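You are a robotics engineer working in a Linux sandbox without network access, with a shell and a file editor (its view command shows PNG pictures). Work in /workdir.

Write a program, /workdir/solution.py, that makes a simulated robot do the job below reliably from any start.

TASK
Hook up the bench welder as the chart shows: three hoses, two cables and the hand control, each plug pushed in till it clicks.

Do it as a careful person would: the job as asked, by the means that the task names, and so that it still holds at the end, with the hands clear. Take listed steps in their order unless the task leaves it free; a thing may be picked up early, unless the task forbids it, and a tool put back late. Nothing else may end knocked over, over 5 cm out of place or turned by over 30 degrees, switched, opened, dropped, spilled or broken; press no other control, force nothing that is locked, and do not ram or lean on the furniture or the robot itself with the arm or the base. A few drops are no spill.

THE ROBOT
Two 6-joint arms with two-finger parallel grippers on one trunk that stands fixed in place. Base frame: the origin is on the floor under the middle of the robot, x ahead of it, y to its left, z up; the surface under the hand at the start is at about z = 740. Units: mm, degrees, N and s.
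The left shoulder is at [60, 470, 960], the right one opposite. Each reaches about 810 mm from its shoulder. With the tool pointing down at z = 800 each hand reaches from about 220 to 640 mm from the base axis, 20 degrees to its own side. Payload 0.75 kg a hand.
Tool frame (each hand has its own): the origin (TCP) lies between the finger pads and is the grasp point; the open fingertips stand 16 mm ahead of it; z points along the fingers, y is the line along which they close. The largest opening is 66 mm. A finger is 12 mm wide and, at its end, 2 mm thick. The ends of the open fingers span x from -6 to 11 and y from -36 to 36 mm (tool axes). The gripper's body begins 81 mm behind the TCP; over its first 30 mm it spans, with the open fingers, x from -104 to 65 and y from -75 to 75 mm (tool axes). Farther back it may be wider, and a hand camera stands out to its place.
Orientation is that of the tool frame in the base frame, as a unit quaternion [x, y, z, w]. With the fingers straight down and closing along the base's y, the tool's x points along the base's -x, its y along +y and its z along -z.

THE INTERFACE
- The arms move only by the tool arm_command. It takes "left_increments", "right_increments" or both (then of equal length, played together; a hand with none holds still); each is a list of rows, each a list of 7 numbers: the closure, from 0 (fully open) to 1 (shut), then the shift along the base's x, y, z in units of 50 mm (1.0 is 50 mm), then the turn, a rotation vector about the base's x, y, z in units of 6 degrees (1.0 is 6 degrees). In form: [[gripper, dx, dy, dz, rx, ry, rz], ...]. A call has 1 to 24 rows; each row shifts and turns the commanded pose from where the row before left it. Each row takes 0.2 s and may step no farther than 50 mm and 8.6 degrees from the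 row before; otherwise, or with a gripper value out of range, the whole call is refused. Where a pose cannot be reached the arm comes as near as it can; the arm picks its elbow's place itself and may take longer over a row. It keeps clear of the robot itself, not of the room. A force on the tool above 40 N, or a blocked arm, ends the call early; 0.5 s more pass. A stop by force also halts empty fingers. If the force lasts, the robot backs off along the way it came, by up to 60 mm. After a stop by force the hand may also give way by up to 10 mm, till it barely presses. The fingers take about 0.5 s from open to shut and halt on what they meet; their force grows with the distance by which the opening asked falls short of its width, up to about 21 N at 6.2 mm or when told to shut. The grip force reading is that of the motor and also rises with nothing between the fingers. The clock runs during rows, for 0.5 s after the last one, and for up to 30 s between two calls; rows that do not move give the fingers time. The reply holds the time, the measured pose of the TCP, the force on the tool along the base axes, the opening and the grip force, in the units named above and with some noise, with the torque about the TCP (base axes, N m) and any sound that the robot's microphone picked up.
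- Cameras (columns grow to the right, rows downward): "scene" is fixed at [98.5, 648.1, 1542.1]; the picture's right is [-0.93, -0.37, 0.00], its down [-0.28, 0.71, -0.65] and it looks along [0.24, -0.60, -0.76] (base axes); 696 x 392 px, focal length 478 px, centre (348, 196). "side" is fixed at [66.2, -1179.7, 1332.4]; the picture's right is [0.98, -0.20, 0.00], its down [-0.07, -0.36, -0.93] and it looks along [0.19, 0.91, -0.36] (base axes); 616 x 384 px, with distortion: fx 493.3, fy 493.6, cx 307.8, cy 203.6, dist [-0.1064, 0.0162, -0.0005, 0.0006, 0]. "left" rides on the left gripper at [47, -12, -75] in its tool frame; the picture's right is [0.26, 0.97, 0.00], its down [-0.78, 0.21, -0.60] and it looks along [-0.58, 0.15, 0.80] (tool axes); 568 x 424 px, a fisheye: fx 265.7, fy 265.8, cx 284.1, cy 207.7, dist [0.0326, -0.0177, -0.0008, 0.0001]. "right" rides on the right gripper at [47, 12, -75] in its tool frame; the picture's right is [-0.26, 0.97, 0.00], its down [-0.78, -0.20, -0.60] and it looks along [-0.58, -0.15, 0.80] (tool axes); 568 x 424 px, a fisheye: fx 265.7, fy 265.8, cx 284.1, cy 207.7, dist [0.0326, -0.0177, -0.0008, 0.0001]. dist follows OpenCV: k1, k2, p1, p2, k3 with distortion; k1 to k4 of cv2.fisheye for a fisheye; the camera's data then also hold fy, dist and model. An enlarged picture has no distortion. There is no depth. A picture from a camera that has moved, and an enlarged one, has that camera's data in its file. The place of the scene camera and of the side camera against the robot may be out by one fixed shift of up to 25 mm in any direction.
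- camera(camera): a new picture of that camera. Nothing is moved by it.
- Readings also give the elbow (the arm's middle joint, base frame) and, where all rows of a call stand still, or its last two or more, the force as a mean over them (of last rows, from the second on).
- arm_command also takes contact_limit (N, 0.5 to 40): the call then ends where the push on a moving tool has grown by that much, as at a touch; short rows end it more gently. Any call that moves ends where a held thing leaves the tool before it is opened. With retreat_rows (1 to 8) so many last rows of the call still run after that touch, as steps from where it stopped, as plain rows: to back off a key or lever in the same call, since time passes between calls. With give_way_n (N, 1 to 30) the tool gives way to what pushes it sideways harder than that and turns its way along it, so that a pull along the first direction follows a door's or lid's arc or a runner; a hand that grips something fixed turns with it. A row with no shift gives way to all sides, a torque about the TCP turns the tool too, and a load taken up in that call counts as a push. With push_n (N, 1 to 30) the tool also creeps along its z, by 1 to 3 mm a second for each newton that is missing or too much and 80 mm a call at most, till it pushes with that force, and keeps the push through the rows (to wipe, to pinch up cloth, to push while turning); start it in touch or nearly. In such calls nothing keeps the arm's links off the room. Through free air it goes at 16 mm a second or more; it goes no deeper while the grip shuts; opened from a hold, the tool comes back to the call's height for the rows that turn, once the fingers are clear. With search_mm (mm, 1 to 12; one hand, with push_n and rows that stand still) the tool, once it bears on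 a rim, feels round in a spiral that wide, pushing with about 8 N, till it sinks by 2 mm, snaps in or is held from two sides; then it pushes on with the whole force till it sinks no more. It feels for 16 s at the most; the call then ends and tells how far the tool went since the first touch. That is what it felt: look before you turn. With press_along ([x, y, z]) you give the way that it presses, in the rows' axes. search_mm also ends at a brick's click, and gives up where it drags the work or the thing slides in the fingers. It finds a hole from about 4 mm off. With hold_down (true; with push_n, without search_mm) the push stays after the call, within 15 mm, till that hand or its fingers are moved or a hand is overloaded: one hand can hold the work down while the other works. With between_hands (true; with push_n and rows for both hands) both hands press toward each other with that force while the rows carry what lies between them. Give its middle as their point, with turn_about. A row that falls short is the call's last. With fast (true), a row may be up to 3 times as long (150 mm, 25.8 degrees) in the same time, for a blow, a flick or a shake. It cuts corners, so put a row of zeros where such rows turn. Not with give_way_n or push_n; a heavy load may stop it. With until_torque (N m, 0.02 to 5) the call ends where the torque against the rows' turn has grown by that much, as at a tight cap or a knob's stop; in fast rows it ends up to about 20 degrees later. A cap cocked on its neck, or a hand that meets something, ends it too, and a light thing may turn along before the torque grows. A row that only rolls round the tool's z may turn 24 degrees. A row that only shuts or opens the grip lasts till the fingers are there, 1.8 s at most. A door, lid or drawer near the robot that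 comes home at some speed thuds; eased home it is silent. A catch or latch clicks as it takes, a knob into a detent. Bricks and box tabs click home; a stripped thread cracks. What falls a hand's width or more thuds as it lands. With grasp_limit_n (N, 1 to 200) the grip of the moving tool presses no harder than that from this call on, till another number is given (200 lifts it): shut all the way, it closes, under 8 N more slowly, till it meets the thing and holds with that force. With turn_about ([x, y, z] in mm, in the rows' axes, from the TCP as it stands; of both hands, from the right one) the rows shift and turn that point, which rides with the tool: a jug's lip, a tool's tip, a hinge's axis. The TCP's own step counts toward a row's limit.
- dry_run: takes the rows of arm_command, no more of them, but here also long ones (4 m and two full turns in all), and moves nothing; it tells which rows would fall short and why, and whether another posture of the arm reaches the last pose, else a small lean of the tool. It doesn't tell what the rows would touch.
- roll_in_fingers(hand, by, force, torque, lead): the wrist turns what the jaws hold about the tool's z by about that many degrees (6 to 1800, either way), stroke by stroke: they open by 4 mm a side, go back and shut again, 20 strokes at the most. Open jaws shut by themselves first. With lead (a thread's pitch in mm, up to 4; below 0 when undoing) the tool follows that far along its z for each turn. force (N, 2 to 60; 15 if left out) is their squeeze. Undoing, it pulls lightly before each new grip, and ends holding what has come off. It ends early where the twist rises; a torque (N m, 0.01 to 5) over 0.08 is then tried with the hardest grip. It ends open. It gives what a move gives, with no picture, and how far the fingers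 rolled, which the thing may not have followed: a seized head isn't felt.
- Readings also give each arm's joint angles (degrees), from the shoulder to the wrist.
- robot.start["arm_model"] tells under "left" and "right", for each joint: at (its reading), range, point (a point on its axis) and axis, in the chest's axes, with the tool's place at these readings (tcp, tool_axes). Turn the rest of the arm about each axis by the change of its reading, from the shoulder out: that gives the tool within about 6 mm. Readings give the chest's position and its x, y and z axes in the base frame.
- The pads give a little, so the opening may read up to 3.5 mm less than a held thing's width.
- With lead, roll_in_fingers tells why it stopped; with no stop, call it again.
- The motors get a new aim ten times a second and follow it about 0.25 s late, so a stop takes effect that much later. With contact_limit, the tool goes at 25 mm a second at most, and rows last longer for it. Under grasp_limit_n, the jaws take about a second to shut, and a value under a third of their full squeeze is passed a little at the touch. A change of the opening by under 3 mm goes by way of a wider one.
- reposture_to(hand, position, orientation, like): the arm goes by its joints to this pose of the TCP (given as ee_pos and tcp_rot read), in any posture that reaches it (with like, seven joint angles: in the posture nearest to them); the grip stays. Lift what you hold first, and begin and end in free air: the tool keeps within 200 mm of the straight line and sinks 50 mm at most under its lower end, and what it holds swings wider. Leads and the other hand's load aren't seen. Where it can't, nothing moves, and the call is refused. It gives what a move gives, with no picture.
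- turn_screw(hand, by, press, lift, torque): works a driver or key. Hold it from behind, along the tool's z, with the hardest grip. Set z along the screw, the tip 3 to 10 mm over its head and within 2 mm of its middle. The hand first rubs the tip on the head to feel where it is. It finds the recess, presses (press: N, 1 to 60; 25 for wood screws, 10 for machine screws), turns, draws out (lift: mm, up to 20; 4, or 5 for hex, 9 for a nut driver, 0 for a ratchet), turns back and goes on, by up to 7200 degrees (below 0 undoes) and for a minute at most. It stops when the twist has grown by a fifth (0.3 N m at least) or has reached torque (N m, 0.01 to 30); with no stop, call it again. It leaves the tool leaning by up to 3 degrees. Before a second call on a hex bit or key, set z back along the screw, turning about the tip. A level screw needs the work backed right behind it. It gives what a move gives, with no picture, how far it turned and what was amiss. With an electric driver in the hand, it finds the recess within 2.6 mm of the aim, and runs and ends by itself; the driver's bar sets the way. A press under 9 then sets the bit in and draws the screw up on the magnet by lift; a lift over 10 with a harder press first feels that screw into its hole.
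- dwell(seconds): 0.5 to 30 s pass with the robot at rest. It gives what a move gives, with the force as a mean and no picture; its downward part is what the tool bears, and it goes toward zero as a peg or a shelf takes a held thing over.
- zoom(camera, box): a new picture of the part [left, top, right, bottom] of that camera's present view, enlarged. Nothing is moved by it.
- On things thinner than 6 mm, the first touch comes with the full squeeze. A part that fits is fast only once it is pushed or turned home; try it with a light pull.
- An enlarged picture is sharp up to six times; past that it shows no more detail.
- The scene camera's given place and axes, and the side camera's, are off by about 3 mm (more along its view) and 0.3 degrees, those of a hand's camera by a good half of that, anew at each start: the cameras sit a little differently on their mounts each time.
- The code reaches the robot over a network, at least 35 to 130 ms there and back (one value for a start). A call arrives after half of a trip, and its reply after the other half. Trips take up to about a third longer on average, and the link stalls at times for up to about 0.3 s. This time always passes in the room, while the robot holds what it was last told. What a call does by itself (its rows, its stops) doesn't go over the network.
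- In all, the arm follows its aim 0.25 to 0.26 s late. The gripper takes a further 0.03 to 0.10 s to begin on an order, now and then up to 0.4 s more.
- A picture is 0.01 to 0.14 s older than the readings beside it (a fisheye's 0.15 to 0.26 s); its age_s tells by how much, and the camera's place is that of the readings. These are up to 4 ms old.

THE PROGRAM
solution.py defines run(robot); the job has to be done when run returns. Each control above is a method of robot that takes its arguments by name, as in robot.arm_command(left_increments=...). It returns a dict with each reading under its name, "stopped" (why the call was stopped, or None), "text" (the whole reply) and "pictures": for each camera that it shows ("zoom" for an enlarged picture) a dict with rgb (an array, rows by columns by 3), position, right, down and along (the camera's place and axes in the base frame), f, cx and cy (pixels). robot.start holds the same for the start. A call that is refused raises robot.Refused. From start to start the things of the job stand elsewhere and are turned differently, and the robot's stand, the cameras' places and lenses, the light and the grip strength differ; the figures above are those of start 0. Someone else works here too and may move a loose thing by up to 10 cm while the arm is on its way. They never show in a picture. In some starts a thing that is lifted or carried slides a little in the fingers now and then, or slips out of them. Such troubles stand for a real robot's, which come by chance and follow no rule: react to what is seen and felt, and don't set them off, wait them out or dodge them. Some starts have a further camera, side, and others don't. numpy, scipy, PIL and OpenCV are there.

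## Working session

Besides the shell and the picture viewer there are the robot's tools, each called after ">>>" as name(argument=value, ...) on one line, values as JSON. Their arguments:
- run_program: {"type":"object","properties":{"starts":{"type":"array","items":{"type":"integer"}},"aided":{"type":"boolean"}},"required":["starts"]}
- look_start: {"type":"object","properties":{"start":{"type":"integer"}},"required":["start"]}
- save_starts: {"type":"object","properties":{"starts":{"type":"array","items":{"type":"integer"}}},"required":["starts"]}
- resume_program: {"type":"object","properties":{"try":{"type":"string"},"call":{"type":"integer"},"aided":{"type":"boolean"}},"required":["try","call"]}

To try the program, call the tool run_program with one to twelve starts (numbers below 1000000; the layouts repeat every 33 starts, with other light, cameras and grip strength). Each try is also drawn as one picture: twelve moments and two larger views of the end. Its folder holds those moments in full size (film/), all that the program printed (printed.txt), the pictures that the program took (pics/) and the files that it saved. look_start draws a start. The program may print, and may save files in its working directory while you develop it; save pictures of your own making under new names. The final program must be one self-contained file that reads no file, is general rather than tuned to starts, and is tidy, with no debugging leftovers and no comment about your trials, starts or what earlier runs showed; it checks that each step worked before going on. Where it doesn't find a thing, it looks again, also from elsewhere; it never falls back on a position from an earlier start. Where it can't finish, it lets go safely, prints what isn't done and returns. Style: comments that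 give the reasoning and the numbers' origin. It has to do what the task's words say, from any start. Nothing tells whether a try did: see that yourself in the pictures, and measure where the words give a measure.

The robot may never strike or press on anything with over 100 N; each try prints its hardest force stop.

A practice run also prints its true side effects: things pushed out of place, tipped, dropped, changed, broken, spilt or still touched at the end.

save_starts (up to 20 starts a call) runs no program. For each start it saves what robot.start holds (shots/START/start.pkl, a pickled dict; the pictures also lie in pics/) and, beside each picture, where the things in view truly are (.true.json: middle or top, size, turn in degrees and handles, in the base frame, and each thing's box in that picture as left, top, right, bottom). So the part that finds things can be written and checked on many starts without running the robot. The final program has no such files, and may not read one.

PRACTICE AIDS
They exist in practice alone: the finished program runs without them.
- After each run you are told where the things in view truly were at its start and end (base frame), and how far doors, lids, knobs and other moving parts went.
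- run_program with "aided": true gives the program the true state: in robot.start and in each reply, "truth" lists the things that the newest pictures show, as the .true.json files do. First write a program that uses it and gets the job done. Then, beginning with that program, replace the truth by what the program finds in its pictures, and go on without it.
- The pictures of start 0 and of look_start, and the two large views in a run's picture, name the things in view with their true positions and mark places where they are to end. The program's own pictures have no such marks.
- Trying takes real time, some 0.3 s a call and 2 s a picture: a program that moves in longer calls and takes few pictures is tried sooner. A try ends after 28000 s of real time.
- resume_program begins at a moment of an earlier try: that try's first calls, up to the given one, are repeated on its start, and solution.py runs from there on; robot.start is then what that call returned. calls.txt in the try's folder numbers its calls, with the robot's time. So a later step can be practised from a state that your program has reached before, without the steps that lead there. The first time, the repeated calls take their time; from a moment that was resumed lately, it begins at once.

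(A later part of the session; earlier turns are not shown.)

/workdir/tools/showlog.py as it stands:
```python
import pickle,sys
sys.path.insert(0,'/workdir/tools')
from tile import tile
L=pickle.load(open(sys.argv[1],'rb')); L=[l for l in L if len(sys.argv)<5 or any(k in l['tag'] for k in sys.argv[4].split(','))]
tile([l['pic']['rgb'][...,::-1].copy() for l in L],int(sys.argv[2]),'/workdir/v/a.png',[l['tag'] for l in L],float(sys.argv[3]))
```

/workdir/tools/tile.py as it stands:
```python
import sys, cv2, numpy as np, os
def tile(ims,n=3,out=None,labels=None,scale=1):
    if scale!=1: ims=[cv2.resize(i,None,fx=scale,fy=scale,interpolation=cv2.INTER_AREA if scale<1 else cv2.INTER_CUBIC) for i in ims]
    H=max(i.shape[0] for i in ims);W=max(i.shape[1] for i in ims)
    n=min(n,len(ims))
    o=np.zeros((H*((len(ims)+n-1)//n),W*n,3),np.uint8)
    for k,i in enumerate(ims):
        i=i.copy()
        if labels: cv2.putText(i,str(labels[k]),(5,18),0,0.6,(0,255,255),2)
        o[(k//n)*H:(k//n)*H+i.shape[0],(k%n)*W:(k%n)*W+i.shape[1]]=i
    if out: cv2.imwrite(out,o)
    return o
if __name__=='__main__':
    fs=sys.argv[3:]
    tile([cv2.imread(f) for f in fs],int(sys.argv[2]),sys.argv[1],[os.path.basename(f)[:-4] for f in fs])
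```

>>> run_program(starts=[0,3], aided=true)

```text
start 0: the program ran to its end; ended at 73 s after 54 calls; force stops 0; side effects: none; picture: runs/018_start0/film.png
truly, at the start (base frame, mm): blue hose middle [330.0, 251.0, 744.0]; blue plug middle [395.0, 331.0, 748.0], turned -78.0 degrees; blue plug middle [422.0, 204.0, 748.0], turned -78.0 degrees; red hose middle [271.0, 234.0, 744.0]; red plug middle [356.0, 385.0, 748.0], turned -76.0 degrees; red plug middle [416.0, 140.0, 748.0], turned -76.0 degrees; green hose middle [314.0, -14.0, 744.0]; green plug middle [392.0, 41.0, 747.0], turned -91.0 degrees; green plug middle [391.0, -72.0, 747.0], turned -91.0 degrees; black cable middle [239.0, -51.0, 744.0]; black plug middle [336.0, 83.0, 751.0], turned -80.0 degrees; black plug middle [374.0, -145.0, 751.0], turned -80.0 degrees; yellow cable middle [299.0, -366.0, 745.0]; yellow plug middle [360.0, -278.0, 751.0], turned -75.0 degrees; yellow plug middle [396.0, -411.0, 751.0], turned -75.0 degrees; grey lead middle [252.0, -236.0, 745.0]
truly, at the end (base frame, mm): blue hose middle [330.0, 251.0, 744.0]; blue plug middle [395.0, 331.0, 748.0], turned -78.0 degrees; blue plug middle [422.0, 204.0, 748.0], turned -78.0 degrees; red hose middle [271.0, 234.0, 744.0]; red plug middle [356.0, 385.0, 748.0], turned -76.0 degrees; red plug middle [416.0, 140.0, 748.0], turned -76.0 degrees; green hose middle [314.0, -14.0, 744.0]; green plug middle [392.0, 41.0, 747.0], turned -91.0 degrees; green plug middle [391.0, -72.0, 747.0], turned -91.0 degrees; black cable middle [239.0, -51.0, 744.0]; black plug middle [336.0, 83.0, 751.0], turned -80.0 degrees; black plug middle [374.0, -145.0, 751.0], turned -80.0 degrees; yellow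 cable middle [299.0, -366.0, 745.0]; yellow plug middle [360.0, -278.0, 751.0], turned -75.0 degrees; yellow plug middle [396.0, -411.0, 751.0], turned -75.0 degrees; grey lead middle [252.0, -236.0, 745.0]
left 470 [('red', 'RETURN'), ('blue', 'SUPPLY')] 0.17 [-0.48  0.72 -0.72 -0.85 -0.35  0.68]
left 400 [('blue', None), ('red', 'RETURN'), ('blue', 'SUPPLY')] 0.37 [-0.28 -0.98 -0.95 -0.69  0.63  0.39]
left 270 [('red', 'RETURN'), ('blue', 'SUPPLY'), ('blue', None)] 0.21 [ 0.03 -0.04 -0.7   0.06 -0.39 -0.02]
left 170 [('blue', 'COLD'), ('red', 'HOT'), ('green', 'GAS'), ('grey', 'POWER')] 0.3 [-0.06 -0.27 -0.36 -0.92  0.1   0.71]
left 70 [('blue', 'COLD'), ('red', 'HOT'), ('grey', 'POWER'), ('green', 'GAS')] 0.25 [-0.23 -0.07 -1.18 -0.17 -0.31 -0.37]
left 30 [('green', 'GAS'), ('green', 'GAS'), ('grey', 'MINUS')] 0.48 [-0.14 -1.62  0.14 -1.29  0.02  1.01]
right 470 [('grey', 'WORK')] 0.45 [-0.15 -0.23 -0.5  -0.45 -0.04  0.62]
right 400 [('grey', 'WORK'), ('grey', 'PLUS')] 0.3 [ 0.12 -0.52 -0.51 -0.   -0.17 -0.03]
right 270 [('grey', 'WORK'), ('grey', 'PLUS'), ('wide', 'REMOTE')] 0.66 [ 0.38  0.21 -0.66  0.08 -0.36  0.32]
right 170 [('green', 'GAS'), ('grey', 'MINUS'), ('wide', 'REMOTE')] 0.48 [ 0.21  0.18 -0.57 -1.06  0.14  0.85]
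right 70 [('wide', 'REMOTE'), ('grey', 'MINUS'), ('green', 'GAS')] 0.4 [ 0.22 -0.31 -1.03  0.06 -0.4  -0.07]
right 30 [('green', 'GAS'), ('green', 'GAS'), ('grey', 'POWER'), ('red', 'HOT')] 0.57 [-0.11 -1.93  0.2  -0.49  0.2   0.05]
water cooler [467.   376.96  -2.23]
torch block [470.86 122.34  -0.48]
welder [ 450.21 -167.43   -7.96]
earth block [ 467.02 -392.39   -0.36]
[ 0.96 -0.   -0.42 -1.31 -0.28  5.13] [ 0.69 -0.76  2.44 -0.05 -0.07 -0.01]
[-0.87 -0.29 -0.04  1.38  1.45 -5.04] [ 0.88  0.4  -1.38 -0.04 -0.04 -0.01]
RETURN 0 True None [ 24. -19. 165.  98. -13. -84.] 3.18
SUPPLY 0 True None [ 44. -14. 159. 108. -25. -76.] 1.85
COLD 0 True None [ 63.   6. 135. 123. -37. -74.] 0.99
HOT 0 True None [ 68.  14. 123. 128. -42. -77.] 1.42
POWER 0 True None [ 72.  22. 110. 133. -48. -81.] 1.11
GAS 0 True None [ 74.  31.  94. 137. -54. -85.] 0.48
GAS 0 True None [ 77.  29.  98. 136. -60. -66.] 1.77
MINUS 0 True None [ 76.  22. 110. 132. -55. -62.] 0.74
REMOTE 0 True None [ 74.  13. 124. 129. -51. -58.] 0.44
PLUS 0 True None [ 72.   5. 136. 125. -47. -55.] 0.94
WORK 0 True None [ 36. -18. 163. 102. -22. -70.] 0.78

start 3: the program ran to its end; ended at 73 s after 54 calls; force stops 0; side effects: none; picture: runs/018_start3/film.png
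truly, at the start (base frame, mm): blue hose middle [385.0, 199.0, 750.0]; blue plug middle [457.0, 270.0, 748.0], turned -84.0 degrees; blue plug middle [472.0, 141.0, 748.0], turned -84.0 degrees; red hose middle [245.0, 298.0, 744.0]; red plug middle [365.0, 422.0, 748.0], turned -91.0 degrees; red plug middle [361.0, 170.0, 748.0], turned -91.0 degrees; green hose middle [326.0, 19.0, 744.0]; green plug middle [411.0, 63.0, 747.0], turned -99.0 degrees; green plug middle [394.0, -49.0, 747.0], turned -99.0 degrees; black cable middle [272.0, -8.0, 744.0]; black plug middle [363.0, 128.0, 751.0], turned -78.0 degrees; black plug middle [410.0, -98.0, 751.0], turned -78.0 degrees; yellow cable middle [345.0, -260.0, 745.0]; yellow plug middle [425.0, -189.0, 751.0], turned -88.0 degrees; yellow plug middle [429.0, -327.0, 751.0], turned -88.0 degrees; grey lead middle [321.0, -151.0, 745.0]
truly, at the end (base frame, mm): blue hose middle [385.0, 199.0, 750.0]; blue plug middle [457.0, 270.0, 748.0], turned -84.0 degrees; blue plug middle [472.0, 141.0, 748.0], turned -84.0 degrees; red hose middle [245.0, 298.0, 744.0]; red plug middle [365.0, 422.0, 748.0], turned -91.0 degrees; red plug middle [361.0, 170.0, 748.0], turned -91.0 degrees; green hose middle [326.0, 19.0, 744.0]; green plug middle [411.0, 63.0, 747.0], turned -99.0 degrees; green plug middle [394.0, -49.0, 747.0], turned -99.0 degrees; black cable middle [272.0, -8.0, 744.0]; black plug middle [363.0, 128.0, 751.0], turned -78.0 degrees; black plug middle [410.0, -98.0, 751.0], turned -78.0 degrees; yellow cable middle [345.0, -260.0, 745.0]; yellow plug middle [425.0, -189.0, 751.0], turned -88.0 degrees; yellow plug middle [429.0, -327.0, 751.0], turned -88.0 degrees; grey lead middle [321.0,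 -151.0, 745.0]
left 470 [('red', None)] 0.1 [-0.5  -0.11 -0.59 -0.95 -0.13  0.44]
left 400 [('blue', 'SUPPLY'), ('red', 'RETURN'), ('blue', 'COLD'), ('red', 'HOT')] 0.19 [-0.03 -0.39 -0.7  -0.47 -0.48  0.35]
left 270 [('red', 'RETURN'), ('blue', 'SUPPLY'), ('blue', 'COLD'), ('red', 'HOT')] 0.37 [-0.08 -0.5  -0.28 -0.38 -0.24 -0.08]
left 170 [('blue', 'COLD'), ('red', 'HOT'), ('grey', 'POWER'), ('green', 'GAS'), ('green', None)] 0.4 [ 0.03 -0.44 -0.27 -0.66  0.22  0.46]
left 70 [('blue', 'COLD'), ('red', 'HOT'), ('grey', 'POWER'), ('green', 'GAS')] 0.28 [ 0.3  -0.5  -0.84  0.2  -0.5  -0.36]
left 30 [('green', 'GAS'), ('green', 'GAS'), ('grey', 'MINUS'), ('wide', 'REMOTE')] 0.54 [-0.13 -1.94  0.31 -0.47  0.1   0.35]
right 470 [('grey', 'WORK')] 0.34 [-0.23 -0.13 -0.6  -0.25 -0.11  0.51]
right 400 [('grey', 'WORK'), ('grey', None)] 0.53 [-0.31 -0.14 -0.55 -1.49 -0.97  1.09]
right 270 [('grey', 'WORK'), ('grey', 'PLUS')] 0.55 [ 0.26  0.17 -0.96 -0.02 -0.57  0.03]
right 170 [('green', 'GAS'), ('grey', 'MINUS'), ('wide', 'REMOTE'), ('grey', 'PLUS')] 0.58 [ 0.08 -0.24 -0.71 -0.17 -0.06 -0.02]
right 70 [('grey', 'PLUS'), ('wide', 'REMOTE'), ('grey', 'MINUS'), ('green', 'GAS')] 0.44 [ 0.13 -0.28 -1.11  0.2  -0.57 -0.02]
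right 30 [('grey', 'MINUS'), ('green', 'GAS'), ('green', 'GAS'), ('grey', 'POWER'), ('red', 'HOT')] 0.45 [-0.19 -1.63 -0.33  0.09  0.18 -0.28]
water cooler [559.12 416.52  15.11]
torch block [519.25 173.8   -0.06]
welder [ 500.85 -121.48   -6.96]
earth block [ 518.42 -340.76   -0.28]
[-0.64 -0.33  0.56  2.05 -0.5   1.63] [ 0.45  0.58  0.4  -0.07 -0.05 -0.01]
[-0.5  -0.36  0.4   1.61  0.07  0.33] [ 2.48 -1.54 -2.09 -0.   -0.12  0.03]
RETURN 0 True None [ 25.  -0. 144. 104. -22. -74.] 1.63
SUPPLY 0 True None [ 36.   6. 135. 113. -29. -76.] 0.76
COLD 0 True None [ 51.   5. 137. 112. -30. -74.] 0.96
HOT 0 True None [ 59.  11. 127. 120. -35. -77.] 0.73
POWER 0 True None [ 63.  18. 115. 126. -41. -81.] 1.3
GAS 0 True None [ 67.  26. 102. 131. -46. -84.] 0.7
GAS 0 True None [ 72.  38.  81. 137. -61. -82.] 1.25
MINUS 0 True None [ 70.  30.  96. 134. -54. -77.] 0.87
REMOTE 0 True None [ 68.  21. 111. 129. -48. -72.] 0.46
PLUS 0 True None [ 65.  13. 123. 125. -44. -69.] 0.63
WORK 0 True None [ 39.  -5. 149. 103. -22. -74.] 0.82
```

```bash
cd /workdir; python3 tools/showlog.py runs/018_start3/log.pkl 4 0.8
```

```text
(no output)
```

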